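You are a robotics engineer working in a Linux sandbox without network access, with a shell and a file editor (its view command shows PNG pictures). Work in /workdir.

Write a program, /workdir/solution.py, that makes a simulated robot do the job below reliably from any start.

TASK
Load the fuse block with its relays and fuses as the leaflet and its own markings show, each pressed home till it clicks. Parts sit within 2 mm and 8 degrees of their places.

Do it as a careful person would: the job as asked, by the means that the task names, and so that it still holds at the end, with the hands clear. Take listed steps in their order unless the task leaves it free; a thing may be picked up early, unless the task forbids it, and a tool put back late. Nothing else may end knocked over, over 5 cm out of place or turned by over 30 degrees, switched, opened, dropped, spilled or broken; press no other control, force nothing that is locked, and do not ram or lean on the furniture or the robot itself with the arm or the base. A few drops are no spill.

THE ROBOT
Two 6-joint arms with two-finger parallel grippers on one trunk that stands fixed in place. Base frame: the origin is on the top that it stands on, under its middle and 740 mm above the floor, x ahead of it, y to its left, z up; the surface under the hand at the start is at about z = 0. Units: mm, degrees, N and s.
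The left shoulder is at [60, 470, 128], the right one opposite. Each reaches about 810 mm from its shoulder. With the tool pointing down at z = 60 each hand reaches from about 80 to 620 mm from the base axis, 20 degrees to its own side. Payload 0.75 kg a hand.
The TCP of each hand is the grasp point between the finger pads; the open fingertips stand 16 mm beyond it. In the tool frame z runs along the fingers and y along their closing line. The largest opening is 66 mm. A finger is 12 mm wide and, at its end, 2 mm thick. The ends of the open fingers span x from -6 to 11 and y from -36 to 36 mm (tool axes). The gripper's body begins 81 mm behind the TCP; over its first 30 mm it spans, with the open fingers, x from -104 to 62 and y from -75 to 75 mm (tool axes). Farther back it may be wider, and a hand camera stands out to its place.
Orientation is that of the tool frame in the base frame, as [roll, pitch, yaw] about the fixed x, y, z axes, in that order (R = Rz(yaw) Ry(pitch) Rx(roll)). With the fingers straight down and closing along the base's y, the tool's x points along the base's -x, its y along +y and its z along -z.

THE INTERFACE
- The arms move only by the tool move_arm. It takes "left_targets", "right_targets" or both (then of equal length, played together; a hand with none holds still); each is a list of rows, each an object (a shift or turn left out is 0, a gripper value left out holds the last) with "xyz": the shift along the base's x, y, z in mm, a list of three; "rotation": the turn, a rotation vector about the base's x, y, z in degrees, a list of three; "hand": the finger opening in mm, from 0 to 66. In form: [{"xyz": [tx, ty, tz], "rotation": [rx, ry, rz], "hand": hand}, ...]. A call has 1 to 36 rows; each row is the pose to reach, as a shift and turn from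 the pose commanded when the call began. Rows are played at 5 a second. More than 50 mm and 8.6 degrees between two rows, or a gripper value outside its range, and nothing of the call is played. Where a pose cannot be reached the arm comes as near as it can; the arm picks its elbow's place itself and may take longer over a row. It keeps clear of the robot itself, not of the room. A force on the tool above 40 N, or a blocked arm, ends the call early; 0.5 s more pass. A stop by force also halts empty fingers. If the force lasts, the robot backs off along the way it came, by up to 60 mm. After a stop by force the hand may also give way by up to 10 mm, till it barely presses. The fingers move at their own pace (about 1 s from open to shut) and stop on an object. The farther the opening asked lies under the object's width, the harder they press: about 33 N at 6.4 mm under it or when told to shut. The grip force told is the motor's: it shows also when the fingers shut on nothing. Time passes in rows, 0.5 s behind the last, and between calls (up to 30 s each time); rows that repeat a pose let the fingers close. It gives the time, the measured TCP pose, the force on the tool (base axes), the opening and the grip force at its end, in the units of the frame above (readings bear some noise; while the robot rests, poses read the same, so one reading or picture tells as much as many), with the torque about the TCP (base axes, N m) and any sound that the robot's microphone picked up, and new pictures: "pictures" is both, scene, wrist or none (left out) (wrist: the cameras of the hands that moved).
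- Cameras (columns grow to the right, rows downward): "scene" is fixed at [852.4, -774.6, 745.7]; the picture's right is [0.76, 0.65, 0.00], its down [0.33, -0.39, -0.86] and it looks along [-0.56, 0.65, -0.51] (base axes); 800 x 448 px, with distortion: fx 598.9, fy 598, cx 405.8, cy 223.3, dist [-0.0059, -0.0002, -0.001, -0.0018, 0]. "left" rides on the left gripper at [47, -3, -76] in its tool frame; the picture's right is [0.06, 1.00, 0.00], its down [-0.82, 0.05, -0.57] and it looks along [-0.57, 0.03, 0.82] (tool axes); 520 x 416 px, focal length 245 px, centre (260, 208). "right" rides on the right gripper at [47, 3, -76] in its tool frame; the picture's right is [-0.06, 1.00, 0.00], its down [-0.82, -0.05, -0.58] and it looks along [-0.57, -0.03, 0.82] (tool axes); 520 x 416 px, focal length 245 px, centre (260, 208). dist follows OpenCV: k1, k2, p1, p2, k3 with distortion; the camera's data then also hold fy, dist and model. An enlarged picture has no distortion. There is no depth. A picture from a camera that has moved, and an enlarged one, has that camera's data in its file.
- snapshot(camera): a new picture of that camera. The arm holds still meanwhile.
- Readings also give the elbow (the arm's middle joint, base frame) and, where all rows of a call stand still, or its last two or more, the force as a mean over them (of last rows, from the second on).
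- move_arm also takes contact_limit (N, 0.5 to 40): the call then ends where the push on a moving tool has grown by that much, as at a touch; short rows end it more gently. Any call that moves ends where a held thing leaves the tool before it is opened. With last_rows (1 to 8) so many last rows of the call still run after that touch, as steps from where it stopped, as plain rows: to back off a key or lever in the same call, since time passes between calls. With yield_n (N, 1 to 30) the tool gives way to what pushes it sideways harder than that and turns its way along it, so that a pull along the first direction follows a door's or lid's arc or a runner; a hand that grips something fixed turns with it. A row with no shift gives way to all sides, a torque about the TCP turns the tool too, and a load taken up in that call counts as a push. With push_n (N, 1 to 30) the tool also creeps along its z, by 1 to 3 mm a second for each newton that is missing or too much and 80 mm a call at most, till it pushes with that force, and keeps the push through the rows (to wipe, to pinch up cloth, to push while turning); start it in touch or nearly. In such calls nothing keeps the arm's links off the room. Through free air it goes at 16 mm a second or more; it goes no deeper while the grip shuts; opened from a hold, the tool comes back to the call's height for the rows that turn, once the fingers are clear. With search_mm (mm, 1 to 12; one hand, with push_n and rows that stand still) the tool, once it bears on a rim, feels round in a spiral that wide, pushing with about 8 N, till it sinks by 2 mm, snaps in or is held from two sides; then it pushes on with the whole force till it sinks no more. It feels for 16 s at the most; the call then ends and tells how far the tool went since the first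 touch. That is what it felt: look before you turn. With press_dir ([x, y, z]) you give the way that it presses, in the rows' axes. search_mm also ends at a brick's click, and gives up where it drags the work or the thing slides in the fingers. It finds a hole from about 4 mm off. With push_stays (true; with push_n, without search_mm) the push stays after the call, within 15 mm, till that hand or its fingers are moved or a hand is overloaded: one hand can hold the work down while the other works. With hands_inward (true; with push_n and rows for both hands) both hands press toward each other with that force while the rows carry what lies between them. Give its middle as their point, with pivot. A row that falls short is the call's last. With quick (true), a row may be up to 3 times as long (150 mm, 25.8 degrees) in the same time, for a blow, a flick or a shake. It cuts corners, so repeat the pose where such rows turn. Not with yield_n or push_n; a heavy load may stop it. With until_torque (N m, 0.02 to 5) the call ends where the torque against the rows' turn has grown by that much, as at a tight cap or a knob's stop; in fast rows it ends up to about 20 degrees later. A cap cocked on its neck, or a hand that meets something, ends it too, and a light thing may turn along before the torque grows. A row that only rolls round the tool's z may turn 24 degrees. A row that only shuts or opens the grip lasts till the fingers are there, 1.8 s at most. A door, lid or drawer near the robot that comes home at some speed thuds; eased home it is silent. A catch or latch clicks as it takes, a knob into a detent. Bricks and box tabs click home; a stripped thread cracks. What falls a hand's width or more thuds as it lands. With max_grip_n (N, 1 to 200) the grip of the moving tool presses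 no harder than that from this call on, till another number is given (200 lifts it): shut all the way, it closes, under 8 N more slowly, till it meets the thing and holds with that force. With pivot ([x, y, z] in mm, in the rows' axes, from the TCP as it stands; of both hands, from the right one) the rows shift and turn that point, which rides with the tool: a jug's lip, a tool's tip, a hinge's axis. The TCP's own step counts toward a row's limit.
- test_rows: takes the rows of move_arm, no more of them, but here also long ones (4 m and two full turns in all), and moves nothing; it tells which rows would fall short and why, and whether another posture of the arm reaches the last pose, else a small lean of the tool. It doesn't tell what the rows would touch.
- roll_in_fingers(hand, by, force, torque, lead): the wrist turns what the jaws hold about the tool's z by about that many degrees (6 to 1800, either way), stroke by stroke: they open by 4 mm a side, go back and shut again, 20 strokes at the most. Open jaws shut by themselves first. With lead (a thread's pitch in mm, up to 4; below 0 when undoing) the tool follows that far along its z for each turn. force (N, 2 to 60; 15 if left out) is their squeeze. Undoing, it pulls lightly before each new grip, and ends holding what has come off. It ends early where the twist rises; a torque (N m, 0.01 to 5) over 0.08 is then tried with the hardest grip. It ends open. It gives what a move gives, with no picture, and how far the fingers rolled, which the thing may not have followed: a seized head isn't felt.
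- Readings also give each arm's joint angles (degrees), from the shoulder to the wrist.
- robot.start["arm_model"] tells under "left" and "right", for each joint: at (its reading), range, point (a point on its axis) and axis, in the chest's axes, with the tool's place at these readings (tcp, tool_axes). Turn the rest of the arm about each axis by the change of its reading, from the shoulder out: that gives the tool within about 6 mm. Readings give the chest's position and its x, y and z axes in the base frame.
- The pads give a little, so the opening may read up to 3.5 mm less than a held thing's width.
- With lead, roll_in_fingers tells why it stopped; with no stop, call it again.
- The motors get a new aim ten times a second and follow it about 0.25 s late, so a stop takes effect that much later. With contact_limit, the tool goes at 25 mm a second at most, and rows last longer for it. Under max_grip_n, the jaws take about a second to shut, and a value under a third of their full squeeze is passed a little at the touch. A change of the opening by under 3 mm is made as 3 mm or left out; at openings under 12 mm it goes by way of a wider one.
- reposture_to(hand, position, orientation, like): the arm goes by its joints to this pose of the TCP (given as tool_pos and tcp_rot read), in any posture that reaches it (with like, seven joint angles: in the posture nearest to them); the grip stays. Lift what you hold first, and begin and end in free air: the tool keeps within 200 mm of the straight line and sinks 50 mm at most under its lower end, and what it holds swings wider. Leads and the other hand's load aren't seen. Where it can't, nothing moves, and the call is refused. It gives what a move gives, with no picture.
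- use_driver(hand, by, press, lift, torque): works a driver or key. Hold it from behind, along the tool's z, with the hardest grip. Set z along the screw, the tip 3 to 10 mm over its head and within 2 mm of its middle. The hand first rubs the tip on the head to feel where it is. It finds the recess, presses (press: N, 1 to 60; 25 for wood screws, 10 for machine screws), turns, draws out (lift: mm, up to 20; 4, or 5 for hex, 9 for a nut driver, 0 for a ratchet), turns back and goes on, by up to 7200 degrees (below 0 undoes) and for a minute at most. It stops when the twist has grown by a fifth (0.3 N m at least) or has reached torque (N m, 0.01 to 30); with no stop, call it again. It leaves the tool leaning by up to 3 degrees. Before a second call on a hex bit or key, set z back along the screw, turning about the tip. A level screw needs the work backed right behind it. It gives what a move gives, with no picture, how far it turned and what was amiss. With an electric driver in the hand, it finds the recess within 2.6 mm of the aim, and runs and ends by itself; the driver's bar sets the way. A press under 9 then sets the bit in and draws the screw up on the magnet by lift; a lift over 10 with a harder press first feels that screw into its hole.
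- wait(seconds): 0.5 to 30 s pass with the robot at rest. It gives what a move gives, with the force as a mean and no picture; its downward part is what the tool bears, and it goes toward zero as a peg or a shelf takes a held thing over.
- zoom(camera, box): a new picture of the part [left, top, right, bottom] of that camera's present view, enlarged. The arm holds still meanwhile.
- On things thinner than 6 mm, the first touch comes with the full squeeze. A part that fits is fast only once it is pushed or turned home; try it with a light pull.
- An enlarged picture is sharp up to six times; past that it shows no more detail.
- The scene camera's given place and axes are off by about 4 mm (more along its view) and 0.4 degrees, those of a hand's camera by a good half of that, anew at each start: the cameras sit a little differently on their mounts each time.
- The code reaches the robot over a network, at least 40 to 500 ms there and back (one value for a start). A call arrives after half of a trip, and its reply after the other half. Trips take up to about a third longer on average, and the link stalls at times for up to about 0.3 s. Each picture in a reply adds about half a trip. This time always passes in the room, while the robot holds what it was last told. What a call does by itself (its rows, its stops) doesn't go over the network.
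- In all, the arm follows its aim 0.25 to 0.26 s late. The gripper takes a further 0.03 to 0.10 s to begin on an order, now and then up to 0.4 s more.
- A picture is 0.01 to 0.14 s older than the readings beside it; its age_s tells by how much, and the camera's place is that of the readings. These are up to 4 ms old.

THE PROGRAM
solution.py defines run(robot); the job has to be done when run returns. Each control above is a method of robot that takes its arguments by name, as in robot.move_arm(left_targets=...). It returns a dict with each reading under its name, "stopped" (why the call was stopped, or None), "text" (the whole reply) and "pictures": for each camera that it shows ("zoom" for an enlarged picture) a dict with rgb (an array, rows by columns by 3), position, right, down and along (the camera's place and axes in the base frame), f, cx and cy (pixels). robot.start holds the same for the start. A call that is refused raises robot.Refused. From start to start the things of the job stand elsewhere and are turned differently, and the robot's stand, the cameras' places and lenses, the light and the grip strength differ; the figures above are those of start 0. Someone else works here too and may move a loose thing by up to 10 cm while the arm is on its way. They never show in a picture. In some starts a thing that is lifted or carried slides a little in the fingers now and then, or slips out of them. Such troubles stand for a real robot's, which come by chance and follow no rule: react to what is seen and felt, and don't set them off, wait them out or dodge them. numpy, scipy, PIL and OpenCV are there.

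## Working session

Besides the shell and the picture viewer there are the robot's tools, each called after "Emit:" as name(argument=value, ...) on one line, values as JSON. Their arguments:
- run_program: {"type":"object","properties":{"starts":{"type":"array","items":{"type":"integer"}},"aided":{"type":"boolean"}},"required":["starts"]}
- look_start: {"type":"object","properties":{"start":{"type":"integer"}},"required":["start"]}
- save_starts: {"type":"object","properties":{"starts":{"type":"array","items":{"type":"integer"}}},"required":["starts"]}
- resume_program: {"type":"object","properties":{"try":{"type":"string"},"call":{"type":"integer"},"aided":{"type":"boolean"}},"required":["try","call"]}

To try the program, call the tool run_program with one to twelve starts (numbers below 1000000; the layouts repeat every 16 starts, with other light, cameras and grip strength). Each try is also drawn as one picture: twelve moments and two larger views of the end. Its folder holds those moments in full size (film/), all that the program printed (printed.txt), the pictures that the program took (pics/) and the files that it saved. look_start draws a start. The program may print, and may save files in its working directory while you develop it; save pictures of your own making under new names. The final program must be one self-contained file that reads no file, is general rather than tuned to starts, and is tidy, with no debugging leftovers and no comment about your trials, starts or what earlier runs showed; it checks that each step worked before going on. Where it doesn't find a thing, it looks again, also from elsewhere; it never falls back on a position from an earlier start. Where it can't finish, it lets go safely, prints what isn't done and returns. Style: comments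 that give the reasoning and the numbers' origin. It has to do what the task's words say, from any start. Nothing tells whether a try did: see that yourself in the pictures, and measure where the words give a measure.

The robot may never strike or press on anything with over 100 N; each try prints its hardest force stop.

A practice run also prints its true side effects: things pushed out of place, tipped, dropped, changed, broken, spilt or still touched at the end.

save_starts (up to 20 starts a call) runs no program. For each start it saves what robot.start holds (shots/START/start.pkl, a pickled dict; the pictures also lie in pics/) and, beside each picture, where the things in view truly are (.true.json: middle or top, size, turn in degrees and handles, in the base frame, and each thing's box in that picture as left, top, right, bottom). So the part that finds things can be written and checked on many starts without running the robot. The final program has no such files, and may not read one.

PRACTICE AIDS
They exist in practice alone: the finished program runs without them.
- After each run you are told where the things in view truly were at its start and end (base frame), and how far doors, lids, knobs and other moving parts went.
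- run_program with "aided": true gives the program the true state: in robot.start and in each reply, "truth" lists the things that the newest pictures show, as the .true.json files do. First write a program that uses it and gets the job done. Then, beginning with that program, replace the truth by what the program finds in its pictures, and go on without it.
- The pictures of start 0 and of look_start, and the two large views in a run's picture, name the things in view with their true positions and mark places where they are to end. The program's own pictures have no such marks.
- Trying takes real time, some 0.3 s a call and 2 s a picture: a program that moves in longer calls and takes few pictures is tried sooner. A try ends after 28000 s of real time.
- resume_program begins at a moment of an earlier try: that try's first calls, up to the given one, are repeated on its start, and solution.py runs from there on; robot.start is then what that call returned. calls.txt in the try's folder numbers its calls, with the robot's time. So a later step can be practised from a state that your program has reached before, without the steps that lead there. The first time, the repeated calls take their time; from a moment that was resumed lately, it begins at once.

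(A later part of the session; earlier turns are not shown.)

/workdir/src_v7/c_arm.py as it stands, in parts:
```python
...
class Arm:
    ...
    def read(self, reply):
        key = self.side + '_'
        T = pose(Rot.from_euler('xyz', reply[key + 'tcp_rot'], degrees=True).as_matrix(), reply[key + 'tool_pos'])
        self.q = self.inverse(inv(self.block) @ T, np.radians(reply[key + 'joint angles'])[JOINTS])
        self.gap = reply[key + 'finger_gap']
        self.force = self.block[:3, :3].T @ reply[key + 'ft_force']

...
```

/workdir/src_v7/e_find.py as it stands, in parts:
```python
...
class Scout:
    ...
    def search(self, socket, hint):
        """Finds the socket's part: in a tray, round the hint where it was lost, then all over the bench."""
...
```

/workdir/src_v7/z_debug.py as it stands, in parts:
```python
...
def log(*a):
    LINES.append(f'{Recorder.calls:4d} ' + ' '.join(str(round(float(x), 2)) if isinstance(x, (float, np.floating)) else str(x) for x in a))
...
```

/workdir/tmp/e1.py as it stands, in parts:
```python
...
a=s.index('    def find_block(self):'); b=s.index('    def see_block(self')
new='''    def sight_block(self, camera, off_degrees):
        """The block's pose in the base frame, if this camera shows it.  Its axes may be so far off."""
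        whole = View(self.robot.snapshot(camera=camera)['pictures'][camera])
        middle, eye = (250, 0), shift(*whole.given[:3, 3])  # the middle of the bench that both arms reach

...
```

Emit:
run_program(starts=[69,76,77,78,79,80,81,83,84,85,86,87])

```text
start 69: the program ran to its end; ended at 1145 s after 743 calls; force stops 0; side effects: none; picture: runs/038_start69/film.png
truly, at the start (base frame, mm): black cube relay middle [379.0, 118.0, 22.0], turned -97.0 degrees; grey cube relay middle [428.0, 112.0, 22.0], turned -97.0 degrees; blue cube relay middle [372.0, 64.0, 22.0], turned -97.0 degrees; brown cube relay middle [422.0, 58.0, 22.0], turned -97.0 degrees; white micro relay middle [323.0, 70.0, 22.0], turned -97.0 degrees; green micro relay middle [279.0, 129.0, 22.0], turned -97.0 degrees; black micro relay middle [329.0, 124.0, 22.0], turned -97.0 degrees; red maxi fuse middle [336.0, -380.0, 20.0], turned -97.0 degrees; orange maxi fuse middle [375.0, -385.0, 20.0], turned -97.0 degrees; yellow maxi fuse middle [329.0, -434.0, 20.0], turned -97.0 degrees; blue maxi fuse middle [369.0, -439.0, 20.0], turned -97.0 degrees; pink cartridge fuse middle [256.0, -371.0, 24.0], turned -97.0 degrees; green cartridge fuse middle [296.0, -376.0, 24.0], turned -97.0 degrees; blue cartridge fuse middle [216.0, -367.0, 24.0], turned -97.0 degrees; red cartridge fuse middle [290.0, -429.0, 24.0], turned -97.0 degrees; yellow cartridge fuse middle [210.0, -420.0, 24.0], turned -97.0 degrees
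truly, at the end (base frame, mm): black cube relay middle [386.0, -68.0, 55.0], turned -97.0 degrees; grey cube relay middle [379.0, -130.0, 55.0], turned -97.0 degrees; blue cube relay middle [372.0, -191.0, 55.0], turned -97.0 degrees; brown cube relay middle [364.0, -253.0, 55.0], turned -97.0 degrees; white micro relay middle [336.0, -59.0, 55.0], turned -97.0 degrees; green micro relay middle [330.0, -107.0, 55.0], turned -96.0 degrees; black micro relay middle [325.0, -155.0, 55.0], turned -96.0 degrees; red maxi fuse middle [319.0, -204.0, 53.0], turned -97.0 degrees; orange maxi fuse middle [313.0, -252.0, 53.0], turned -97.0 degrees; yellow maxi fuse middle [266.0, -246.0, 53.0], turned -97.0 degrees; blue maxi fuse middle [271.0, -199.0, 53.0], turned -97.0 degrees; pink cartridge fuse middle [275.0, -165.0, 49.0], turned -97.0 degrees; green cartridge fuse middle [286.0, -70.0, 48.0], turned -97.0 degrees; blue cartridge fuse middle [283.0, -94.0, 48.0], turned -97.0 degrees; red cartridge fuse middle [281.0, -117.0, 48.0], turned -97.0 degrees; yellow cartridge fuse middle [278.0, -141.0, 48.0], turned -97.0 degrees
yellow cartridge fuse 60: something is in the way of the fingers

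start 76: the program ran to its end; ended at 856 s after 608 calls; force stops 0; side effects: none; picture: runs/038_start76/film.png
truly, at the start (base frame, mm): black cube relay middle [196.0, 228.0, 22.0], turned -88.0 degrees; grey cube relay middle [246.0, 230.0, 22.0], turned -88.0 degrees; blue cube relay middle [198.0, 174.0, 22.0], turned -88.0 degrees; brown cube relay middle [248.0, 176.0, 22.0], turned -88.0 degrees; white micro relay middle [148.0, 172.0, 22.0], turned -88.0 degrees; green micro relay middle [96.0, 224.0, 22.0], turned -88.0 degrees; black micro relay middle [146.0, 226.0, 22.0], turned -88.0 degrees; red maxi fuse middle [231.0, -271.0, 20.0], turned -88.0 degrees; orange maxi fuse middle [271.0, -269.0, 20.0], turned -88.0 degrees; yellow maxi fuse middle [234.0, -325.0, 20.0], turned -88.0 degrees; blue maxi fuse middle [274.0, -323.0, 20.0], turned -88.0 degrees; pink cartridge fuse middle [152.0, -274.0, 24.0], turned -88.0 degrees; green cartridge fuse middle [191.0, -273.0, 24.0], turned -88.0 degrees; blue cartridge fuse middle [112.0, -276.0, 24.0], turned -88.0 degrees; red cartridge fuse middle [194.0, -327.0, 24.0], turned -88.0 degrees; yellow cartridge fuse middle [114.0, -330.0, 24.0], turned -88.0 degrees
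truly, at the end (base frame, mm): black cube relay middle [233.0, 45.0, 55.0], turned -88.0 degrees; grey cube relay middle [235.0, -17.0, 55.0], turned -88.0 degrees; blue cube relay middle [238.0, -78.0, 55.0], turned -88.0 degrees; brown cube relay middle [240.0, -141.0, 55.0], turned -88.0 degrees; white micro relay middle [182.0, 46.0, 55.0], turned -87.0 degrees; green micro relay middle [184.0, -2.0, 55.0], turned -88.0 degrees; black micro relay middle [186.0, -50.0, 55.0], turned -88.0 degrees; red maxi fuse middle [187.0, -99.0, 53.0], turned -88.0 degrees; orange maxi fuse middle [189.0, -147.0, 53.0], turned -88.0 degrees; yellow maxi fuse middle [141.0, -150.0, 53.0], turned -88.0 degrees; blue maxi fuse middle [139.0, -101.0, 53.0], turned -88.0 degrees; pink cartridge fuse middle [133.0, 53.0, 48.0], turned -88.0 degrees; green cartridge fuse middle [134.0, 28.0, 48.0], turned -87.0 degrees; blue cartridge fuse middle [135.0, 5.0, 48.0], turned -88.0 degrees; red cartridge fuse middle [136.0, -20.0, 48.0], turned -86.0 degrees; yellow cartridge fuse middle [137.0, -44.0, 48.0], turned -88.0 degrees

start 77: the program ran to its end; ended at 807 s after 626 calls; force stops 0; side effects: none; picture: runs/038_start77/film.png
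truly, at the start (base frame, mm): black cube relay middle [340.0, 159.0, 22.0], turned -88.0 degrees; grey cube relay middle [390.0, 161.0, 22.0], turned -88.0 degrees; blue cube relay middle [342.0, 105.0, 22.0], turned -88.0 degrees; brown cube relay middle [392.0, 107.0, 22.0], turned -88.0 degrees; white micro relay middle [292.0, 103.0, 22.0], turned -88.0 degrees; green micro relay middle [240.0, 156.0, 22.0], turned -88.0 degrees; black micro relay middle [290.0, 157.0, 22.0], turned -88.0 degrees; red maxi fuse middle [373.0, -340.0, 20.0], turned -88.0 degrees; orange maxi fuse middle [413.0, -339.0, 20.0], turned -88.0 degrees; yellow maxi fuse middle [375.0, -394.0, 20.0], turned -88.0 degrees; blue maxi fuse middle [415.0, -393.0, 20.0], turned -88.0 degrees; pink cartridge fuse middle [293.0, -343.0, 24.0], turned -88.0 degrees; green cartridge fuse middle [333.0, -341.0, 24.0], turned -88.0 degrees; blue cartridge fuse middle [253.0, -344.0, 24.0], turned -88.0 degrees; red cartridge fuse middle [335.0, -395.0, 24.0], turned -88.0 degrees; yellow cartridge fuse middle [255.0, -398.0, 24.0], turned -88.0 degrees
truly, at the end (base frame, mm): black cube relay middle [376.0, -24.0, 55.0], turned -88.0 degrees; grey cube relay middle [378.0, -86.0, 55.0], turned -88.0 degrees; blue cube relay middle [380.0, -147.0, 55.0], turned -88.0 degrees; brown cube relay middle [382.0, -209.0, 55.0], turned -88.0 degrees; white micro relay middle [324.0, -23.0, 55.0], turned -88.0 degrees; green micro relay middle [326.0, -70.0, 55.0], turned -88.0 degrees; black micro relay middle [328.0, -119.0, 55.0], turned -88.0 degrees; red maxi fuse middle [330.0, -168.0, 53.0], turned -88.0 degrees; orange maxi fuse middle [331.0, -216.0, 53.0], turned -88.0 degrees; yellow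 maxi fuse middle [283.0, -218.0, 53.0], turned -88.0 degrees; blue maxi fuse middle [282.0, -170.0, 53.0], turned -88.0 degrees; pink cartridge fuse middle [276.0, -16.0, 48.0], turned -88.0 degrees; green cartridge fuse middle [277.0, -40.0, 48.0], turned -88.0 degrees; blue cartridge fuse middle [278.0, -64.0, 48.0], turned -88.0 degrees; red cartridge fuse middle [279.0, -88.0, 49.0], turned -87.0 degrees; yellow cartridge fuse middle [280.0, -112.0, 48.0], turned -88.0 degrees

start 78: the program ran to its end; ended at 1196 s after 767 calls; force stops 0; side effects: none; picture: runs/038_start78/film.png
truly, at the start (base frame, mm): black cube relay middle [225.0, 202.0, 22.0], turned -96.0 degrees; grey cube relay middle [274.0, 197.0, 22.0], turned -96.0 degrees; blue cube relay middle [219.0, 148.0, 22.0], turned -96.0 degrees; brown cube relay middle [269.0, 143.0, 22.0], turned -96.0 degrees; white micro relay middle [169.0, 154.0, 22.0], turned -96.0 degrees; green micro relay middle [125.0, 212.0, 22.0], turned -96.0 degrees; black micro relay middle [175.0, 207.0, 22.0], turned -96.0 degrees; red maxi fuse middle [188.0, -297.0, 20.0], turned -96.0 degrees; orange maxi fuse middle [228.0, -301.0, 20.0], turned -96.0 degrees; yellow maxi fuse middle [183.0, -350.0, 20.0], turned -96.0 degrees; blue maxi fuse middle [222.0, -355.0, 20.0], turned -96.0 degrees; pink cartridge fuse middle [109.0, -288.0, 24.0], turned -96.0 degrees; green cartridge fuse middle [148.0, -293.0, 24.0], turned -96.0 degrees; blue cartridge fuse middle [69.0, -284.0, 24.0], turned -96.0 degrees; red cartridge fuse middle [143.0, -346.0, 24.0], turned -96.0 degrees; yellow cartridge fuse middle [63.0, -338.0, 24.0], turned -96.0 degrees
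truly, at the end (base frame, mm): black cube relay middle [235.0, 16.0, 55.0], turned -96.0 degrees; grey cube relay middle [228.0, -46.0, 55.0], turned -96.0 degrees; blue cube relay middle [222.0, -107.0, 55.0], turned -96.0 degrees; brown cube relay middle [215.0, -169.0, 55.0], turned -96.0 degrees; white micro relay middle [184.0, 24.0, 55.0], turned -96.0 degrees; green micro relay middle [179.0, -24.0, 55.0], turned -96.0 degrees; black micro relay middle [174.0, -71.0, 55.0], turned -96.0 degrees; red maxi fuse middle [169.0, -121.0, 53.0], turned -96.0 degrees; orange maxi fuse middle [164.0, -168.0, 53.0], turned -96.0 degrees; yellow maxi fuse middle [116.0, -163.0, 53.0], turned -96.0 degrees; blue maxi fuse middle [121.0, -116.0, 53.0], turned -96.0 degrees; pink cartridge fuse middle [137.0, 37.0, 48.0], turned -96.0 degrees; green cartridge fuse middle [135.0, 13.0, 48.0], turned -96.0 degrees; blue cartridge fuse middle [132.0, -10.0, 48.0], turned -96.0 degrees; red cartridge fuse middle [130.0, -34.0, 48.0], turned -96.0 degrees; yellow cartridge fuse middle [127.0, -58.0, 48.0], turned -96.0 degrees
yellow cartridge fuse 60: it slipped out of the fingers

start 79: the program ran to its end; ended at 1066 s after 670 calls; force stops 0; side effects: none; picture: runs/038_start79/film.png
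truly, at the start (base frame, mm): black cube relay middle [139.0, -254.0, 22.0], turned 93.0 degrees; grey cube relay middle [89.0, -257.0, 22.0], turned 93.0 degrees; blue cube relay middle [136.0, -200.0, 22.0], turned 93.0 degrees; brown cube relay middle [86.0, -203.0, 22.0], turned 93.0 degrees; white micro relay middle [186.0, -197.0, 22.0], turned 93.0 degrees; green micro relay middle [239.0, -248.0, 22.0], turned 93.0 degrees; black micro relay middle [189.0, -251.0, 22.0], turned 93.0 degrees; red maxi fuse middle [94.0, 244.0, 20.0], turned 93.0 degrees; orange maxi fuse middle [54.0, 242.0, 20.0], turned 93.0 degrees; yellow maxi fuse middle [91.0, 298.0, 20.0], turned 93.0 degrees; blue maxi fuse middle [51.0, 296.0, 20.0], turned 93.0 degrees; pink cartridge fuse middle [174.0, 249.0, 24.0], turned 93.0 degrees; green cartridge fuse middle [134.0, 247.0, 24.0], turned 93.0 degrees; blue cartridge fuse middle [214.0, 251.0, 24.0], turned 93.0 degrees; red cartridge fuse middle [131.0, 300.0, 24.0], turned 93.0 degrees; yellow cartridge fuse middle [211.0, 305.0, 24.0], turned 93.0 degrees
truly, at the end (base frame, mm): black cube relay middle [99.0, -72.0, 55.0], turned 93.0 degrees; grey cube relay middle [96.0, -10.0, 55.0], turned 94.0 degrees; blue cube relay middle [92.0, 51.0, 55.0], turned 94.0 degrees; white micro relay middle [150.0, -73.0, 55.0], turned 93.0 degrees; green micro relay middle [147.0, -25.0, 55.0], turned 93.0 degrees; black micro relay middle [145.0, 24.0, 55.0], turned 93.0 degrees; red maxi fuse middle [142.0, 73.0, 54.0], turned 93.0 degrees; blue maxi fuse middle [190.0, 77.0, 53.0], turned 93.0 degrees; pink cartridge fuse middle [199.0, -77.0, 48.0], turned 93.0 degrees; green cartridge fuse middle [197.0, -53.0, 48.0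], turned 94.0 degrees; blue cartridge fuse middle [196.0, -29.0, 48.0], turned 93.0 degrees; red cartridge fuse middle [194.0, -6.0, 48.0], turned 93.0 degrees; yellow cartridge fuse middle [193.0, 19.0, 48.0], turned 93.0 degrees; pink cartridge fuse middle [192.0, 43.0, 48.0], turned 93.0 degrees

start 80: the program ran to its end; ended at 909 s after 636 calls; force stops 0; side effects: none; picture: runs/038_start80/film.png
truly, at the start (base frame, mm): black cube relay middle [127.0, -294.0, 22.0], turned 89.0 degrees; grey cube relay middle [77.0, -292.0, 22.0], turned 89.0 degrees; blue cube relay middle [128.0, -240.0, 22.0], turned 89.0 degrees; brown cube relay middle [78.0, -238.0, 22.0], turned 89.0 degrees; white micro relay middle [178.0, -241.0, 22.0], turned 89.0 degrees; green micro relay middle [227.0, -296.0, 22.0], turned 89.0 degrees; red maxi fuse middle [124.0, 207.0, 20.0], turned 89.0 degrees; orange maxi fuse middle [84.0, 208.0, 20.0], turned 89.0 degrees; yellow maxi fuse middle [125.0, 261.0, 20.0], turned 89.0 degrees; blue maxi fuse middle [85.0, 262.0, 20.0], turned 89.0 degrees; pink cartridge fuse middle [204.0, 205.0, 24.0], turned 89.0 degrees; green cartridge fuse middle [164.0, 206.0, 24.0], turned 89.0 degrees; blue cartridge fuse middle [244.0, 204.0, 24.0], turned 89.0 degrees; red cartridge fuse middle [165.0, 260.0, 24.0], turned 89.0 degrees; pink cartridge fuse middle [205.0, 259.0, 24.0], turned 89.0 degrees
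truly, at the end (base frame, mm): black cube relay middle [102.0, -109.0, 55.0], turned 89.0 degrees; grey cube relay middle [104.0, -47.0, 55.0], turned 89.0 degrees; blue cube relay middle [105.0, 15.0, 55.0], turned 89.0 degrees; brown cube relay middle [107.0, 77.0, 55.0], turned 89.0 degrees; white micro relay middle [153.0, -113.0, 55.0], turned 89.0 degrees; green micro relay middle [154.0, -65.0, 55.0], turned 88.0 degrees; black micro relay middle [156.0, -17.0, 55.0], turned 88.0 degrees; red maxi fuse middle [157.0, 33.0, 53.0], turned 89.0 degrees; orange maxi fuse middle [158.0, 81.0, 53.0], turned 89.0 degrees; yellow maxi fuse middle [206.0, 79.0, 53.0], turned 89.0 degrees; blue maxi fuse middle [205.0, 31.0, 53.0], turned 89.0 degrees; pink cartridge fuse middle [201.0, -122.0, 48.0], turned 89.0 degrees; green cartridge fuse middle [202.0, -98.0, 48.0], turned 89.0 degrees; blue cartridge fuse middle [202.0, -74.0, 48.0], turned 89.0 degrees; red cartridge fuse middle [203.0, -50.0, 48.0], turned 88.0 degrees; yellow cartridge fuse middle [203.0, -26.0, 48.0], turned 88.0 degrees

start 81: the program ran to its end; ended at 897 s after 598 calls; force stops 0; side effects: none; picture: runs/038_start81/film.png
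truly, at the start (base frame, mm): black cube relay middle [117.0, -260.0, 22.0], turned 87.0 degrees; grey cube relay middle [68.0, -257.0, 22.0], turned 87.0 degrees; blue cube relay middle [120.0, -206.0, 22.0], turned 87.0 degrees; brown cube relay middle [70.0, -203.0, 22.0], turned 87.0 degrees; white micro relay middle [170.0, -208.0, 22.0], turned 87.0 degrees; black micro relay middle [167.0, -262.0, 22.0], turned 87.0 degrees; red maxi fuse middle [130.0, 241.0, 20.0], turned 87.0 degrees; orange maxi fuse middle [90.0, 243.0, 20.0], turned 87.0 degrees; yellow maxi fuse middle [133.0, 294.0, 20.0], turned 87.0 degrees; blue maxi fuse middle [93.0, 297.0, 20.0], turned 87.0 degrees; pink cartridge fuse middle [210.0, 236.0, 24.0], turned 87.0 degrees; green cartridge fuse middle [170.0, 238.0, 24.0], turned 87.0 degrees; blue cartridge fuse middle [249.0, 234.0, 24.0], turned 87.0 degrees; red cartridge fuse middle [173.0, 292.0, 24.0], turned 87.0 degrees; yellow cartridge fuse middle [252.0, 288.0, 24.0], turned 87.0 degrees; pink cartridge fuse middle [212.0, 290.0, 24.0], turned 87.0 degrees
truly, at the end (base frame, mm): black cube relay middle [98.0, -74.0, 55.0], turned 87.0 degrees; grey cube relay middle [102.0, -12.0, 55.0], turned 87.0 degrees; blue cube relay middle [105.0, 50.0, 55.0], turned 87.0 degrees; brown cube relay middle [109.0, 112.0, 55.0], turned 87.0 degrees; white micro relay middle [149.0, -80.0, 55.0], turned 87.0 degrees; green micro relay middle [152.0, -32.0, 55.0], turned 87.0 degrees; black micro relay middle [154.0, 16.0, 55.0], turned 87.0 degrees; red maxi fuse middle [157.0, 66.0, 53.0], turned 87.0 degrees; orange maxi fuse middle [160.0, 114.0, 53.0], turned 87.0 degrees; yellow maxi fuse middle [208.0, 111.0, 53.0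], turned 87.0 degrees; blue maxi fuse middle [205.0, 63.0, 53.0], turned 87.0 degrees; pink cartridge fuse middle [197.0, -91.0, 48.0], turned 87.0 degrees; green cartridge fuse middle [198.0, -67.0, 48.0], turned 87.0 degrees; blue cartridge fuse middle [199.0, -43.0, 48.0], turned 87.0 degrees; red cartridge fuse middle [201.0, -19.0, 48.0], turned 87.0 degrees; yellow cartridge fuse middle [202.0, 5.0, 48.0], turned 87.0 degrees

start 83: the program ran to its end; ended at 1416 s after 936 calls; force stops 0; side effects: none; picture: runs/038_start83/film.png
truly, at the start (base frame, mm): black cube relay middle [113.0, -300.0, 22.0], turned 85.0 degrees; grey cube relay middle [63.0, -296.0, 22.0], turned 85.0 degrees; blue cube relay middle [117.0, -247.0, 22.0], turned 85.0 degrees; brown cube relay middle [67.0, -242.0, 22.0], turned 85.0 degrees; green micro relay middle [212.0, -309.0, 22.0], turned 85.0 degrees; red maxi fuse middle [139.0, 199.0, 20.0], turned 85.0 degrees; orange maxi fuse middle [99.0, 202.0, 20.0], turned 85.0 degrees; yellow maxi fuse middle [143.0, 253.0, 20.0], turned 85.0 degrees; blue maxi fuse middle [103.0, 256.0, 20.0], turned 85.0 degrees; pink cartridge fuse middle [218.0, 193.0, 24.0], turned 85.0 degrees; green cartridge fuse middle [179.0, 196.0, 24.0], turned 85.0 degrees; blue cartridge fuse middle [258.0, 189.0, 24.0], turned 85.0 degrees; red cartridge fuse middle [183.0, 250.0, 24.0], turned 85.0 degrees; yellow cartridge fuse middle [263.0, 243.0, 24.0], turned 85.0 degrees; pink cartridge fuse middle [223.0, 246.0, 24.0], turned 85.0 degrees
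truly, at the end (base frame, mm): black cube relay middle [99.0, -115.0, 55.0], turned 85.0 degrees; grey cube relay middle [104.0, -53.0, 55.0], turned 85.0 degrees; blue cube relay middle [109.0, 9.0, 55.0], turned 85.0 degrees; brown cube relay middle [70.0, -243.0, 24.0], turned 79.0 degrees; white micro relay middle [149.0, -122.0, 55.0], turned 85.0 degrees; green micro relay middle [153.0, -74.0, 55.0], turned 85.0 degrees; black micro relay middle [157.0, -26.0, 55.0], turned 85.0 degrees; red maxi fuse middle [161.0, 23.0, 53.0], turned 85.0 degrees; orange maxi fuse middle [165.0, 72.0, 53.0], turned 85.0 degrees; yellow maxi fuse middle [213.0, 68.0, 53.0], turned 85.0 degrees; blue maxi fuse middle [209.0, 19.0, 53.0], turned 85.0 degrees; pink cartridge fuse middle [197.0, -133.0, 48.0], turned 85.0 degrees; green cartridge fuse middle [199.0, -110.0, 48.0], turned 86.0 degrees; blue cartridge fuse middle [201.0, -86.0, 48.0], turned 85.0 degrees; red cartridge fuse middle [203.0, -62.0, 48.0], turned 86.0 degrees; yellow cartridge fuse middle [204.0, -38.0, 48.0], turned 85.0 degrees
brown cube relay START: it slipped out of the fingers
brown cube relay START: something is in the way of the fingers
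brown cube relay START: it is not where it was seen
brown cube relay START: it is not where it was seen
brown cube relay START: it is not where it was seen
blue cube relay MAIN: something is in the way of the fingers
blue cube relay MAIN: something is in the way of the fingers
blue cube relay MAIN: it slipped out of the fingers
blue cube relay MAIN: it slipped out of the fingers
brown cube relay START: it slipped out of the fingers
brown cube relay START: it is not where it was seen
brown cube relay START: it is not where it was seen
brown cube relay START: it is not where it was seen
brown cube relay START: it is not where it was seen
Not done: the brown cube relay START is not home in its socket.

start 84: the program ran to its end; ended at 803 s after 623 calls; force stops 0; side effects: none; picture: runs/038_start84/film.png
truly, at the start (base frame, mm): black cube relay middle [205.0, 229.0, 22.0], turned -83.0 degrees; grey cube relay middle [255.0, 234.0, 22.0], turned -83.0 degrees; blue cube relay middle [211.0, 175.0, 22.0], turned -83.0 degrees; brown cube relay middle [261.0, 181.0, 22.0], turned -83.0 degrees; white micro relay middle [162.0, 169.0, 22.0], turned -83.0 degrees; green micro relay middle [106.0, 217.0, 22.0], turned -83.0 degrees; black micro relay middle [155.0, 223.0, 22.0], turned -83.0 degrees; red maxi fuse middle [277.0, -267.0, 20.0], turned -83.0 degrees; orange maxi fuse middle [317.0, -262.0, 20.0], turned -83.0 degrees; yellow maxi fuse middle [283.0, -320.0, 20.0], turned -83.0 degrees; blue maxi fuse middle [323.0, -316.0, 20.0], turned -83.0 degrees; pink cartridge fuse middle [197.0, -276.0, 24.0], turned -83.0 degrees; green cartridge fuse middle [237.0, -271.0, 24.0], turned -83.0 degrees; blue cartridge fuse middle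 [158.0, -280.0, 24.0], turned -83.0 degrees; red cartridge fuse middle [243.0, -325.0, 24.0], turned -83.0 degrees; yellow cartridge fuse middle [164.0, -334.0, 24.0], turned -83.0 degrees
truly, at the end (base frame, mm): black cube relay middle [255.0, 49.0, 55.0], turned -83.0 degrees; grey cube relay middle [262.0, -13.0, 55.0], turned -83.0 degrees; blue cube relay middle [269.0, -74.0, 55.0], turned -84.0 degrees; brown cube relay middle [276.0, -136.0, 55.0], turned -83.0 degrees; white micro relay middle [204.0, 46.0, 55.0], turned -83.0 degrees; green micro relay middle [209.0, -2.0, 55.0], turned -84.0 degrees; black micro relay middle [215.0, -49.0, 55.0], turned -83.0 degrees; red maxi fuse middle [220.0, -99.0, 53.0], turned -83.0 degrees; orange maxi fuse middle [226.0, -147.0, 53.0], turned -83.0 degrees; yellow maxi fuse middle [178.0, -152.0, 53.0], turned -83.0 degrees; blue maxi fuse middle [173.0, -104.0, 53.0], turned -83.0 degrees; pink cartridge fuse middle [155.0, 49.0, 48.0], turned -83.0 degrees; green cartridge fuse middle [158.0, 25.0, 49.0], turned -83.0 degrees; blue cartridge fuse middle [161.0, 0.0, 48.0], turned -83.0 degrees; red cartridge fuse middle [163.0, -23.0, 48.0], turned -83.0 degrees; yellow cartridge fuse middle [166.0, -46.0, 48.0], turned -83.0 degrees

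start 85: the program ran to its end; ended at 937 s after 708 calls; force stops 0; side effects: none; picture: runs/038_start85/film.png
truly, at the start (base frame, mm): black cube relay middle [379.0, 118.0, 22.0], turned -97.0 degrees; grey cube relay middle [428.0, 112.0, 22.0], turned -97.0 degrees; blue cube relay middle [372.0, 64.0, 22.0], turned -97.0 degrees; brown cube relay middle [422.0, 58.0, 22.0], turned -97.0 degrees; white micro relay middle [323.0, 70.0, 22.0], turned -97.0 degrees; green micro relay middle [279.0, 129.0, 22.0], turned -97.0 degrees; black micro relay middle [329.0, 124.0, 22.0], turned -97.0 degrees; red maxi fuse middle [336.0, -380.0, 20.0], turned -97.0 degrees; orange maxi fuse middle [375.0, -385.0, 20.0], turned -97.0 degrees; yellow maxi fuse middle [329.0, -434.0, 20.0], turned -97.0 degrees; blue maxi fuse middle [369.0, -439.0, 20.0], turned -97.0 degrees; pink cartridge fuse middle [256.0, -371.0, 24.0], turned -97.0 degrees; green cartridge fuse middle [296.0, -376.0, 24.0], turned -97.0 degrees; blue cartridge fuse middle [216.0, -367.0, 24.0], turned -97.0 degrees; red cartridge fuse middle [290.0, -429.0, 24.0], turned -97.0 degrees; yellow cartridge fuse middle [210.0, -420.0, 24.0], turned -97.0 degrees
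truly, at the end (base frame, mm): black cube relay middle [386.0, -68.0, 55.0], turned -97.0 degrees; grey cube relay middle [379.0, -130.0, 55.0], turned -97.0 degrees; blue cube relay middle [372.0, -191.0, 55.0], turned -96.0 degrees; brown cube relay middle [365.0, -253.0, 55.0], turned -97.0 degrees; white micro relay middle [336.0, -59.0, 55.0], turned -97.0 degrees; green micro relay middle [330.0, -107.0, 55.0], turned -97.0 degrees; black micro relay middle [324.0, -154.0, 55.0], turned -96.0 degrees; red maxi fuse middle [319.0, -204.0, 53.0], turned -97.0 degrees; orange maxi fuse middle [313.0, -252.0, 53.0], turned -97.0 degrees; yellow maxi fuse middle [266.0, -246.0, 53.0], turned -97.0 degrees; blue maxi fuse middle [271.0, -199.0, 53.0], turned -97.0 degrees; pink cartridge fuse middle [275.0, -165.0, 48.0], turned -98.0 degrees; green cartridge fuse middle [286.0, -70.0, 48.0], turned -97.0 degrees; blue cartridge fuse middle [283.0, -94.0, 48.0], turned -97.0 degrees; red cartridge fuse middle [280.0, -117.0, 48.0], turned -97.0 degrees; yellow cartridge fuse middle [278.0, -141.0, 48.0], turned -97.0 degrees
black cube relay FAN: it could not be brought over the opening

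start 86: the program ran to its end; ended at 889 s after 649 calls; force stops 1, the hardest at 40 N; side effects: none; picture: runs/038_start86/film.png
truly, at the start (base frame, mm): black cube relay middle [381.0, 128.0, 22.0], turned -95.0 degrees; grey cube relay middle [431.0, 124.0, 22.0], turned -95.0 degrees; blue cube relay middle [377.0, 74.0, 22.0], turned -95.0 degrees; brown cube relay middle [426.0, 70.0, 22.0], turned -95.0 degrees; white micro relay middle [327.0, 78.0, 22.0], turned -95.0 degrees; green micro relay middle [282.0, 136.0, 22.0], turned -95.0 degrees; black micro relay middle [331.0, 132.0, 22.0], turned -95.0 degrees; red maxi fuse middle [354.0, -372.0, 20.0], turned -95.0 degrees; orange maxi fuse middle [394.0, -375.0, 20.0], turned -95.0 degrees; yellow maxi fuse middle [349.0, -425.0, 20.0], turned -95.0 degrees; blue maxi fuse middle [389.0, -429.0, 20.0], turned -95.0 degrees; pink cartridge fuse middle [274.0, -365.0, 24.0], turned -95.0 degrees; green cartridge fuse middle [314.0, -368.0, 24.0], turned -95.0 degrees; blue cartridge fuse middle [234.0, -361.0, 24.0], turned -95.0 degrees; red cartridge fuse middle [309.0, -422.0, 24.0], turned -95.0 degrees; yellow cartridge fuse middle [230.0, -415.0, 24.0], turned -95.0 degrees
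truly, at the end (base frame, mm): black cube relay middle [395.0, -58.0, 55.0], turned -95.0 degrees; grey cube relay middle [389.0, -120.0, 55.0], turned -95.0 degrees; blue cube relay middle [385.0, -182.0, 56.0], turned -95.0 degrees; brown cube relay middle [379.0, -243.0, 55.0], turned -95.0 degrees; white micro relay middle [344.0, -51.0, 55.0], turned -95.0 degrees; green micro relay middle [340.0, -98.0, 55.0], turned -95.0 degrees; black micro relay middle [336.0, -146.0, 55.0], turned -95.0 degrees; red maxi fuse middle [332.0, -196.0, 53.0], turned -95.0 degrees; orange maxi fuse middle [327.0, -244.0, 53.0], turned -95.0 degrees; yellow maxi fuse middle [280.0, -239.0, 53.0], turned -95.0 degrees; blue maxi fuse middle [284.0, -192.0, 53.0], turned -95.0 degrees; pink cartridge fuse middle [287.0, -158.0, 48.0], turned -95.0 degrees; green cartridge fuse middle [295.0, -62.0, 48.0], turned -95.0 degrees; blue cartridge fuse middle [293.0, -86.0, 48.0], turned -95.0 degrees; red cartridge fuse middle [291.0, -110.0, 48.0], turned -95.0 degrees; yellow cartridge fuse middle [289.0, -134.0, 48.0], turned -95.0 degrees

start 87: the program ran to its end; ended at 837 s after 613 calls; force stops 0; side effects: none; picture: runs/038_start87/film.png
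truly, at the start (base frame, mm): black cube relay middle [365.0, 158.0, 22.0], turned -92.0 degrees; grey cube relay middle [415.0, 156.0, 22.0], turned -92.0 degrees; blue cube relay middle [363.0, 104.0, 22.0], turned -92.0 degrees; brown cube relay middle [413.0, 102.0, 22.0], turned -92.0 degrees; white micro relay middle [313.0, 105.0, 22.0], turned -92.0 degrees; green micro relay middle [265.0, 160.0, 22.0], turned -92.0 degrees; black micro relay middle [315.0, 159.0, 22.0], turned -92.0 degrees; red maxi fuse middle [366.0, -343.0, 20.0], turned -92.0 degrees; orange maxi fuse middle [406.0, -344.0, 20.0], turned -92.0 degrees; yellow maxi fuse middle [364.0, -397.0, 20.0], turned -92.0 degrees; blue maxi fuse middle [404.0, -398.0, 20.0], turned -92.0 degrees; pink cartridge fuse middle [286.0, -340.0, 24.0], turned -92.0 degrees; green cartridge fuse middle [326.0, -341.0, 24.0], turned -92.0 degrees; blue cartridge fuse middle [246.0, -339.0, 24.0], turned -92.0 degrees; red cartridge fuse middle [324.0, -395.0, 24.0], turned -92.0 degrees; yellow cartridge fuse middle [244.0, -393.0, 24.0], turned -92.0 degrees
truly, at the end (base frame, mm): black cube relay middle [389.0, -27.0, 55.0], turned -92.0 degrees; grey cube relay middle [387.0, -89.0, 56.0], turned -92.0 degrees; blue cube relay middle [385.0, -151.0, 55.0], turned -92.0 degrees; brown cube relay middle [383.0, -213.0, 55.0], turned -91.0 degrees; white micro relay middle [338.0, -23.0, 55.0], turned -92.0 degrees; green micro relay middle [336.0, -71.0, 55.0], turned -92.0 degrees; black micro relay middle [335.0, -119.0, 55.0], turned -91.0 degrees; red maxi fuse middle [334.0, -169.0, 53.0], turned -92.0 degrees; orange maxi fuse middle [332.0, -216.0, 53.0], turned -92.0 degrees; yellow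 maxi fuse middle [284.0, -215.0, 53.0], turned -92.0 degrees; blue maxi fuse middle [286.0, -167.0, 53.0], turned -92.0 degrees; pink cartridge fuse middle [290.0, -14.0, 48.0], turned -92.0 degrees; green cartridge fuse middle [289.0, -37.0, 48.0], turned -91.0 degrees; blue cartridge fuse middle [288.0, -61.0, 48.0], turned -92.0 degrees; red cartridge fuse middle [288.0, -85.0, 48.0], turned -92.0 degrees; yellow cartridge fuse middle [287.0, -109.0, 48.0], turned -92.0 degrees
```

```bash
cd /workdir; cp solution.py final_v7.py; sed -n 30,150p runs/038_start83/calls.txt | tr '\n' ';' | cut -c1-3500; echo; ls runs/038_start83/pics/*.png | sed -n 1,110p | xargs -n1 basename | tr '\n' ' '; ls runs/038_start79/film
```

```text
30 54.9 s move_arm;31 57.0 s move_arm;32 57.1 s zoom;33 57.5 s zoom;34 59.4 s move_arm;35 64.2 s move_arm;36 65.1 s move_arm;37 66.0 s reposture_to;38 67.2 s move_arm;39 71.0 s move_arm;40 73.0 s move_arm;41 73.2 s zoom;42 73.6 s zoom;43 74.2 s test_rows;44 74.3 s test_rows;45 76.4 s move_arm;46 77.8 s move_arm;47 77.9 s zoom;48 79.5 s move_arm;49 79.7 s zoom;50 81.7 s move_arm;51 81.8 s zoom;52 83.6 s move_arm;53 85.6 s move_arm;54 86.4 s reposture_to;55 87.8 s move_arm;56 89.9 s move_arm;57 90.0 s zoom;58 90.4 s zoom;59 91.1 s test_rows;60 91.2 s test_rows;61 93.3 s move_arm;62 94.8 s move_arm;63 94.9 s zoom;64 96.5 s move_arm;65 96.6 s zoom;66 98.7 s move_arm;67 99.6 s reposture_to;68 101.0 s move_arm;69 103.1 s move_arm;70 103.2 s zoom;71 103.5 s zoom;72 104.3 s test_rows;73 104.5 s test_rows;74 106.5 s move_arm;75 107.9 s move_arm;76 108.1 s zoom;77 109.4 s move_arm;78 111.5 s move_arm;79 111.7 s zoom;80 112.0 s zoom;81 112.7 s test_rows;82 112.8 s test_rows;83 114.9 s move_arm;84 116.3 s move_arm;85 116.4 s zoom;86 117.7 s move_arm;87 119.8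 s move_arm;88 119.9 s zoom;89 120.3 s zoom;90 121.0 s test_rows;91 121.1 s test_rows;92 123.7 s move_arm;93 125.1 s move_arm;94 125.2 s zoom;95 126.5 s move_arm;96 128.9 s move_arm;97 129.1 s zoom;98 129.5 s zoom;99 130.2 s test_rows;100 130.3 s test_rows;101 132.1 s move_arm;102 133.6 s move_arm;103 133.7 s zoom;104 135.2 s move_arm;105 135.3 s zoom;106 137.6 s move_arm;107 138.4 s reposture_to;108 139.9 s move_arm;109 141.7 s move_arm;110 141.8 s zoom;111 142.2 s zoom;112 142.8 s test_rows;113 142.9 s test_rows;114 144.9 s move_arm;115 146.4 s move_arm;116 146.5 s zoom;117 148.0 s move_arm;118 148.2 s zoom;119 150.5 s move_arm;120 151.4 s reposture_to;121 152.8 s move_arm;122 154.9 s move_arm;123 155.0 s zoom;124 155.4 s zoom;125 156.1 s test_rows;126 156.2 s test_rows;127 158.5 s move_arm;128 159.9 s move_arm;129 160.0 s zoom;130 161.6 s move_arm;131 161.7 s zoom;132 163.8 s move_arm;133 164.0 s zoom;134 165.5 s move_arm;135 167.1 s move_arm;136 168.5 s move_arm;137 169.1 s move_arm;138 169.9 s reposture_to;139 171.9 s move_arm;140 172.1 s zoom;141 172.5 s zoom;142 174.6 s move_arm;143 174.7 s zoom;144 177.6 s move_arm;145 182.4 s move_arm;146 183.6 s move_arm;147 185.9 s move_arm;148 186.0 s zoom;149 202.7 s move_arm;150 202.8 s zoom;

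000_left.png 000_right.png 000_scene.png 008_scene.png 009_zoom.png 010_zoom.png 016_left.png 018_left.png 028_right.png 030_right.png 040_zoom.png 041_zoom.png 051_zoom.png 052_zoom.png 058_zoom.png 060_zoom.png 063_zoom.png 070_zoom.png 071_zoom.png 077_zoom.png 079_zoom.png 085_zoom.png 086_zoom.png 092_zoom.png 096_zoom.png 097_zoom.png 102_zoom.png 106_zoom.png 107_zoom.png 113_zoom.png 116_zoom.png 117_zoom.png 123_zoom.png 125_zoom.png 131_zoom.png 132_zoom.png 137_zoom.png 140_zoom.png 145_zoom.png 146_zoom.png 152_zoom.png 154_zoom.png 156_zoom.png 164_zoom.png 165_zoom.png 168_zoom.png 174_zoom.png 177_zoom.png 180_zoom.png 183_zoom.png 186_zoom.png 192_right.png 194_right.png 196_right.png 199_right.png 201_zoom.png 207_right.png 208_zoom.png 210_right.png 211_zoom.png 213_right.png 214_zoom.png 217_right.png 218_zoom.png 220_right.png 221_zoom.png 227_zoom.png 233_right.png 234_zoom.png 236_right.png 237_zoom.png 239_right.png 240_zoom.png 243_right.png 244_zoom.png 246_right.png 247_zoom.png 249_right.png 250_zoom.png 259_zoom.png 261_zoom.png 263_zoom.png 269_right.png 270_zoom.png 272_right.png 273_zoom.png 275_right.png 276_zoom.png 281_right.png 282_zoom.png 289_right.png 290_zoom.png 296_zoom.png 298_zoom.png 300_zoom.png 306_right.png 307_zoom.png 309_right.png 310_zoom.png 312_right.png 313_zoom.png 318_right.png 319_zoom.png 327_right.png 328_zoom.png 344_zoom.png 345_zoom.png 347_right.png 349_right.png 351_right.png 00_0s.png
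01_35s.png
02_70s.png
03_123s.png
04_174s.png
05_244s.png
06_314s.png
07_439s.png
08_619s.png
09_765s.png
10_921s.png
11_1066s.png
```

View /workdir/runs/038_start79/film.png

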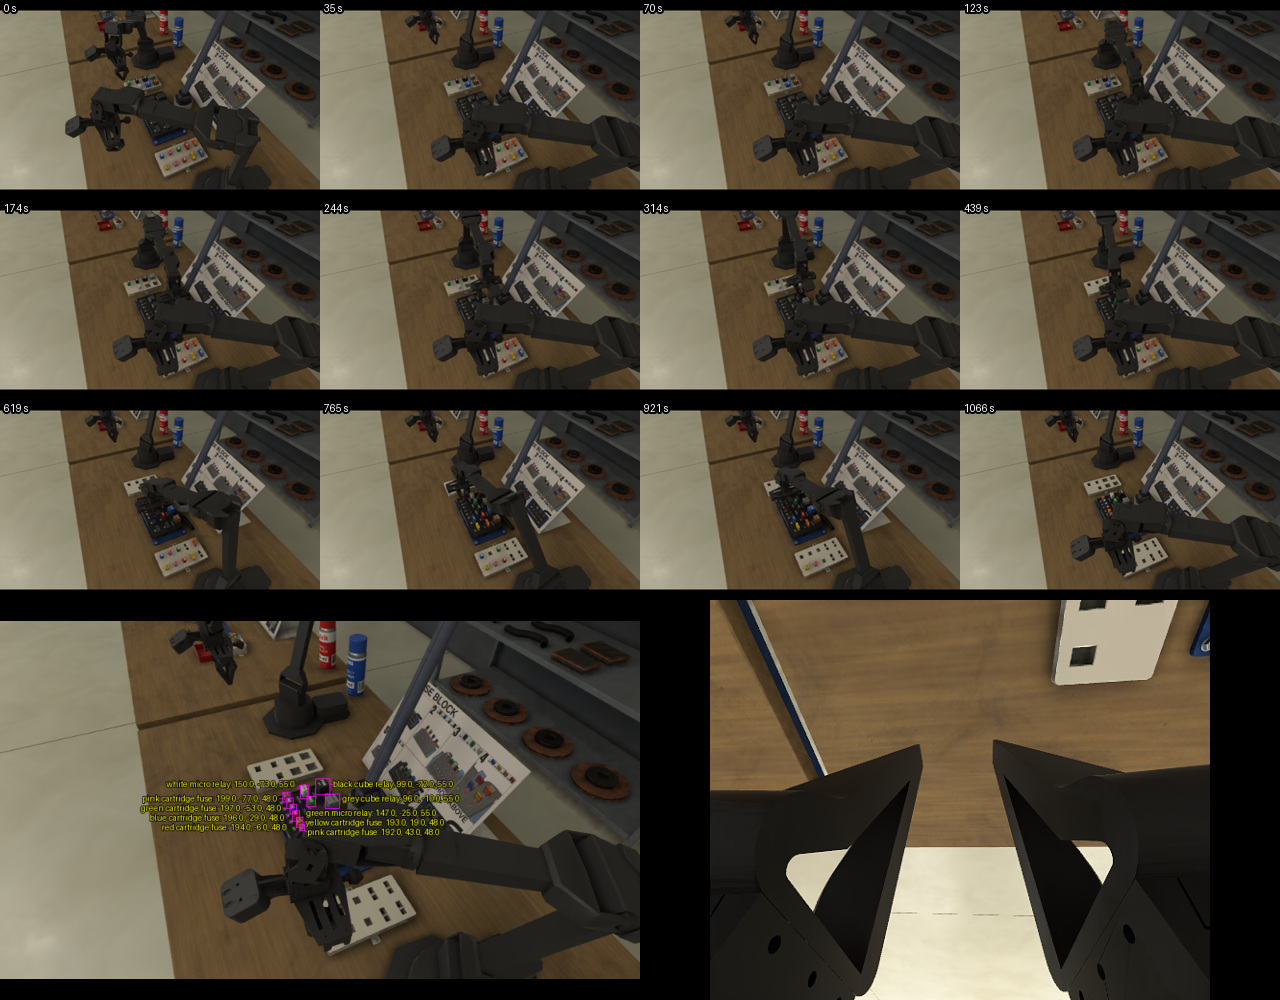

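```bash
cd /workdir && cat > tmp/tl.py <<'E'
import sys,cv2,numpy as np,glob
d=sys.argv[1]; ims=[]
for n in sys.argv[2:]:
    p=glob.glob(f'{d}/pics/{int(n):03d}_*.png')[0]; im=cv2.resize(cv2.imread(p),(400,320)); cv2.putText(im,n,(5,22),0,.7,(0,255,0),2); ims.append(im)
while len(ims)%4: ims.append(0*ims[0])
cv2.imwrite('tmp/a.png',np.vstack([np.hstack(ims[i:i+4]) for i in range(0,len(ims),4)]))
E
python tmp/tl.py runs/038_start83 52 58 60 63 71 77 79 86 92 123 125 132 152 154 156 165
```

```text
(no output)
```

View /workdir/tmp/a.png

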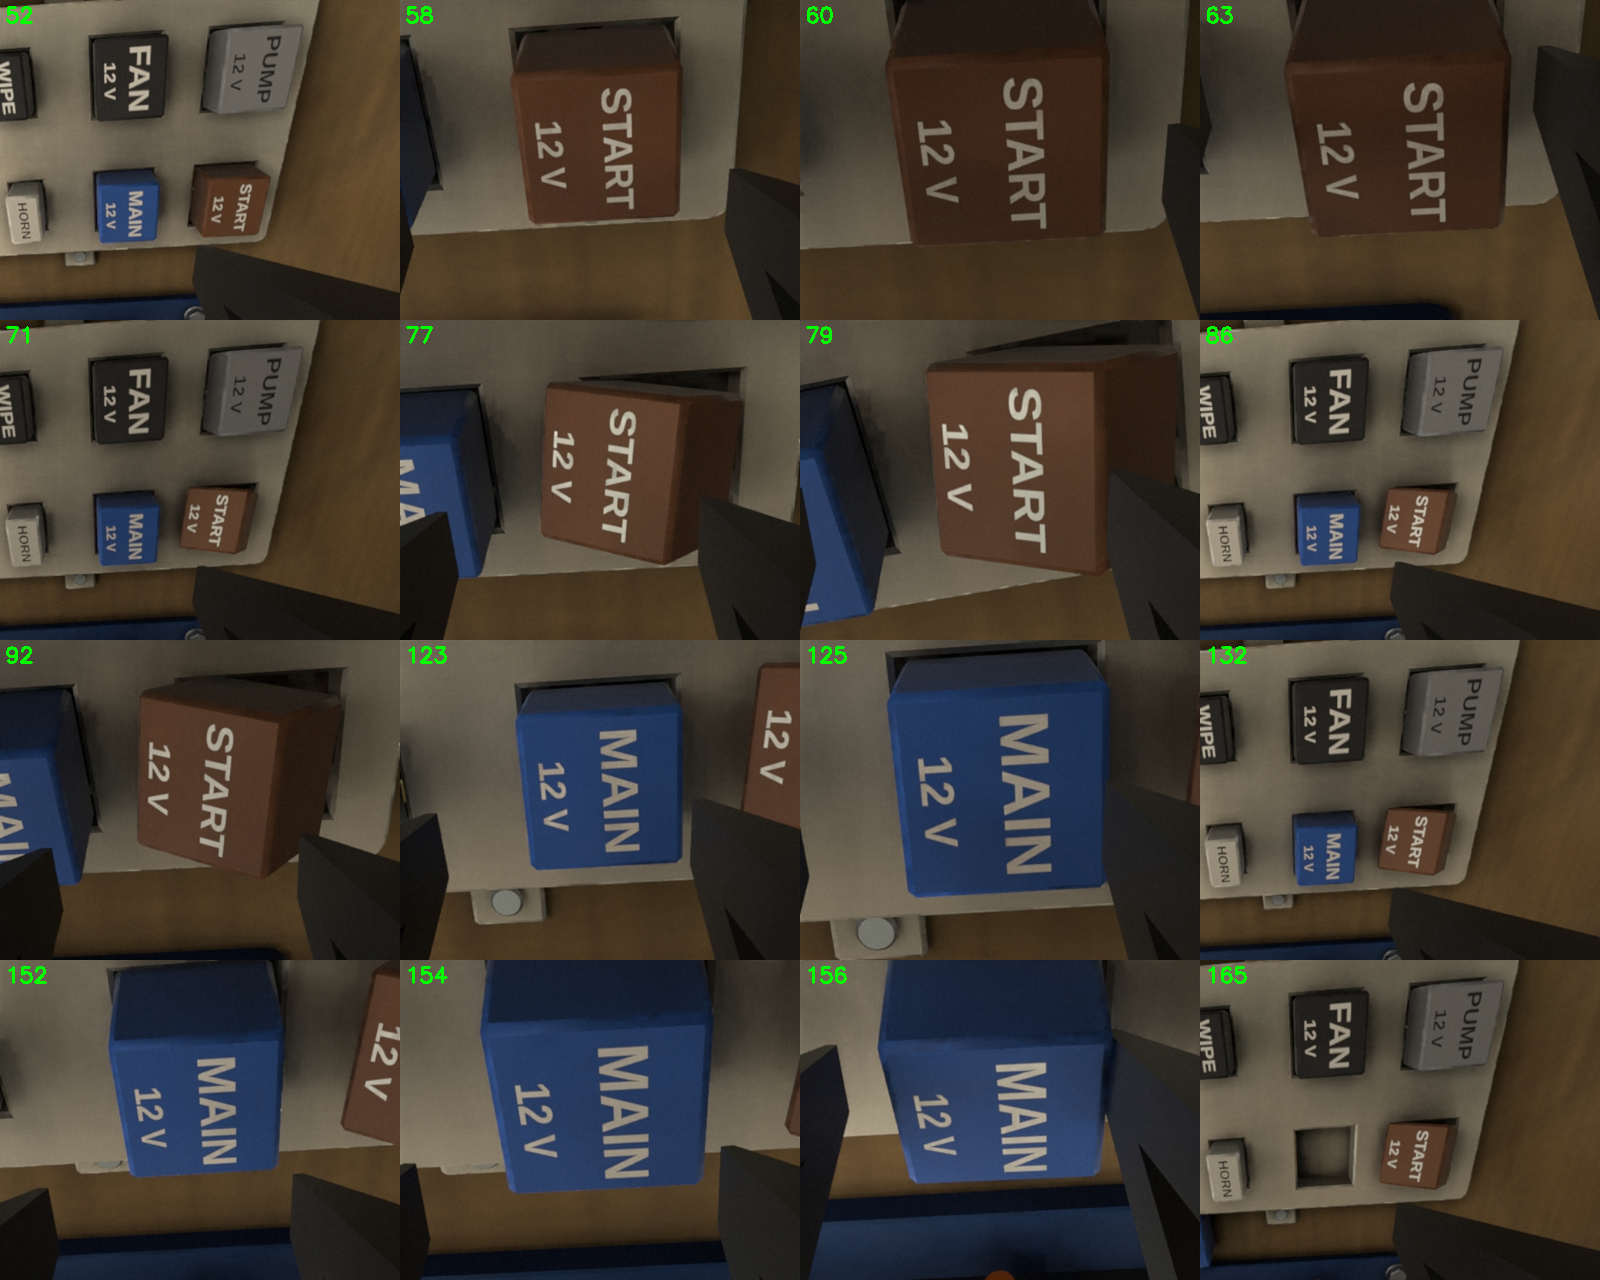

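```bash
cd /workdir && cat > tmp/hy.py <<'E'
import re,glob,sys,numpy as np
for f in sorted(sum((glob.glob(a+'/log.txt') for a in sys.argv[1:]),[])):
    L=open(f).read().split('\n'); d={'left':[],'right':[]}; side=None; miss=None; slips=0
    for l in L:
        m=re.search(r'== .* (left|right) lean',l)
        if m: side=m.group(1); first=True
        m=re.search(r'grip miss \[([^\]]*)\]',l)
        if m: miss=np.array(m.group(1).split(),float)
        m=re.search(r'held 0\.\d+ \[([^\]]*)\]',l)
        if m and first: first=False; d[side].append(float(m.group(1).split()[1]))
        slips+='TROUBLE it slipped' in l
    print(f[5:16],{k:(round(np.mean(v),1).item(),round(np.std(v),1).item()) for k,v in d.items() if v},slips)
E
python tmp/hy.py 'runs/030*' 'runs/02[6-9]*'; grep -n "log('  held" -B6 -A3 src/f_job.py; python build.py
```

```text
026_start0/ {'left': (-0.2, 0.7), 'right': (-2.8, 0.9)} 2
026_start2/ {'left': (0.6, 0.5), 'right': (-0.0, 2.0)} 2
026_start5/ {'left': (-0.1, 0.4), 'right': (1.9, 1.6)} 2
026_start7/ {'left': (3.0, 0.6), 'right': (0.5, 0.2)} 1
027_start2/ {'left': (0.7, 0.7), 'right': (-0.6, 1.5)} 3
027_start5/ {'left': (0.1, 0.4), 'right': (2.4, 0.9)} 2
027_start7/ {'left': (2.5, 1.3), 'right': (0.5, 1.1)} 2
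028_start33 {'right': (-0.1, 0.4)} 0
028_start38 {'left': (-1.6, 0.0), 'right': (2.8, 1.3)} 0
029_start33 {'right': (0.2, 1.0)} 0
029_start38 {'left': (-0.3, 0.9), 'right': (2.3, 1.2)} 0
030_start48 {'left': (-1.8, 0.6), 'right': (-0.9, 0.7)} 0
030_start49 {'left': (0.6, 0.6), 'right': (-3.2, 0.3)} 0
030_start50 {'left': (-3.1, 0.9), 'right': (2.2, 0.7)} 0
030_start51 {'left': (-1.8, 1.2), 'right': (-4.2, 0.9)} 0
030_start52 {'left': (-0.6, 0.6), 'right': (1.2, 0.4)} 0
030_start53 {'left': (2.5, 0.4), 'right': (-0.0, 0.6)} 0
030_start54 {'left': (-0.1, 0.9), 'right': (1.8, 0.6)} 0
030_start55 {'left': (1.4, 0.5), 'right': (-0.4, 0.4)} 3
030_start57 {'left': (-2.3, 0.8), 'right': (-0.4, 0.9)} 0
030_start59 {'left': (2.2, 0.5), 'right': (0.9, 0.4)} 0
030_start61 {'left': (-0.4, 0.7), 'right': (2.6, 0.5)} 0
030_start63 {'left': (-3.7, 0.5), 'right': (-2.5, 0.8)} 0
74-                       for swing in swings for drop in drops]
75-            matches = match_face(view, [T for T in guesses if facing(T) > .05], part, reach, reach / 2)
76-            seen, share = read_face(view, matches, part, spread)
77-            if share > .85:
78-                break
79-        d = to_twist(inv(self.hold) @ arm.mount @ seen)  #D
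80:        log('  held', round(share, 2), d[:3], np.degrees(d[3:]), 'SLID' * bool(abs(d[[0, 2]]).max() > 2 or abs(d[4]) > .05))  #D
81-        keep(kind='held', part=name(part), view=view, hold=self.hold, new=arm.mount @ seen, mount=arm.mount, share=share)  #D
82-        if share > GOOD_FACE:
83-            self.hold = arm.mount @ seen
1685 lines
```

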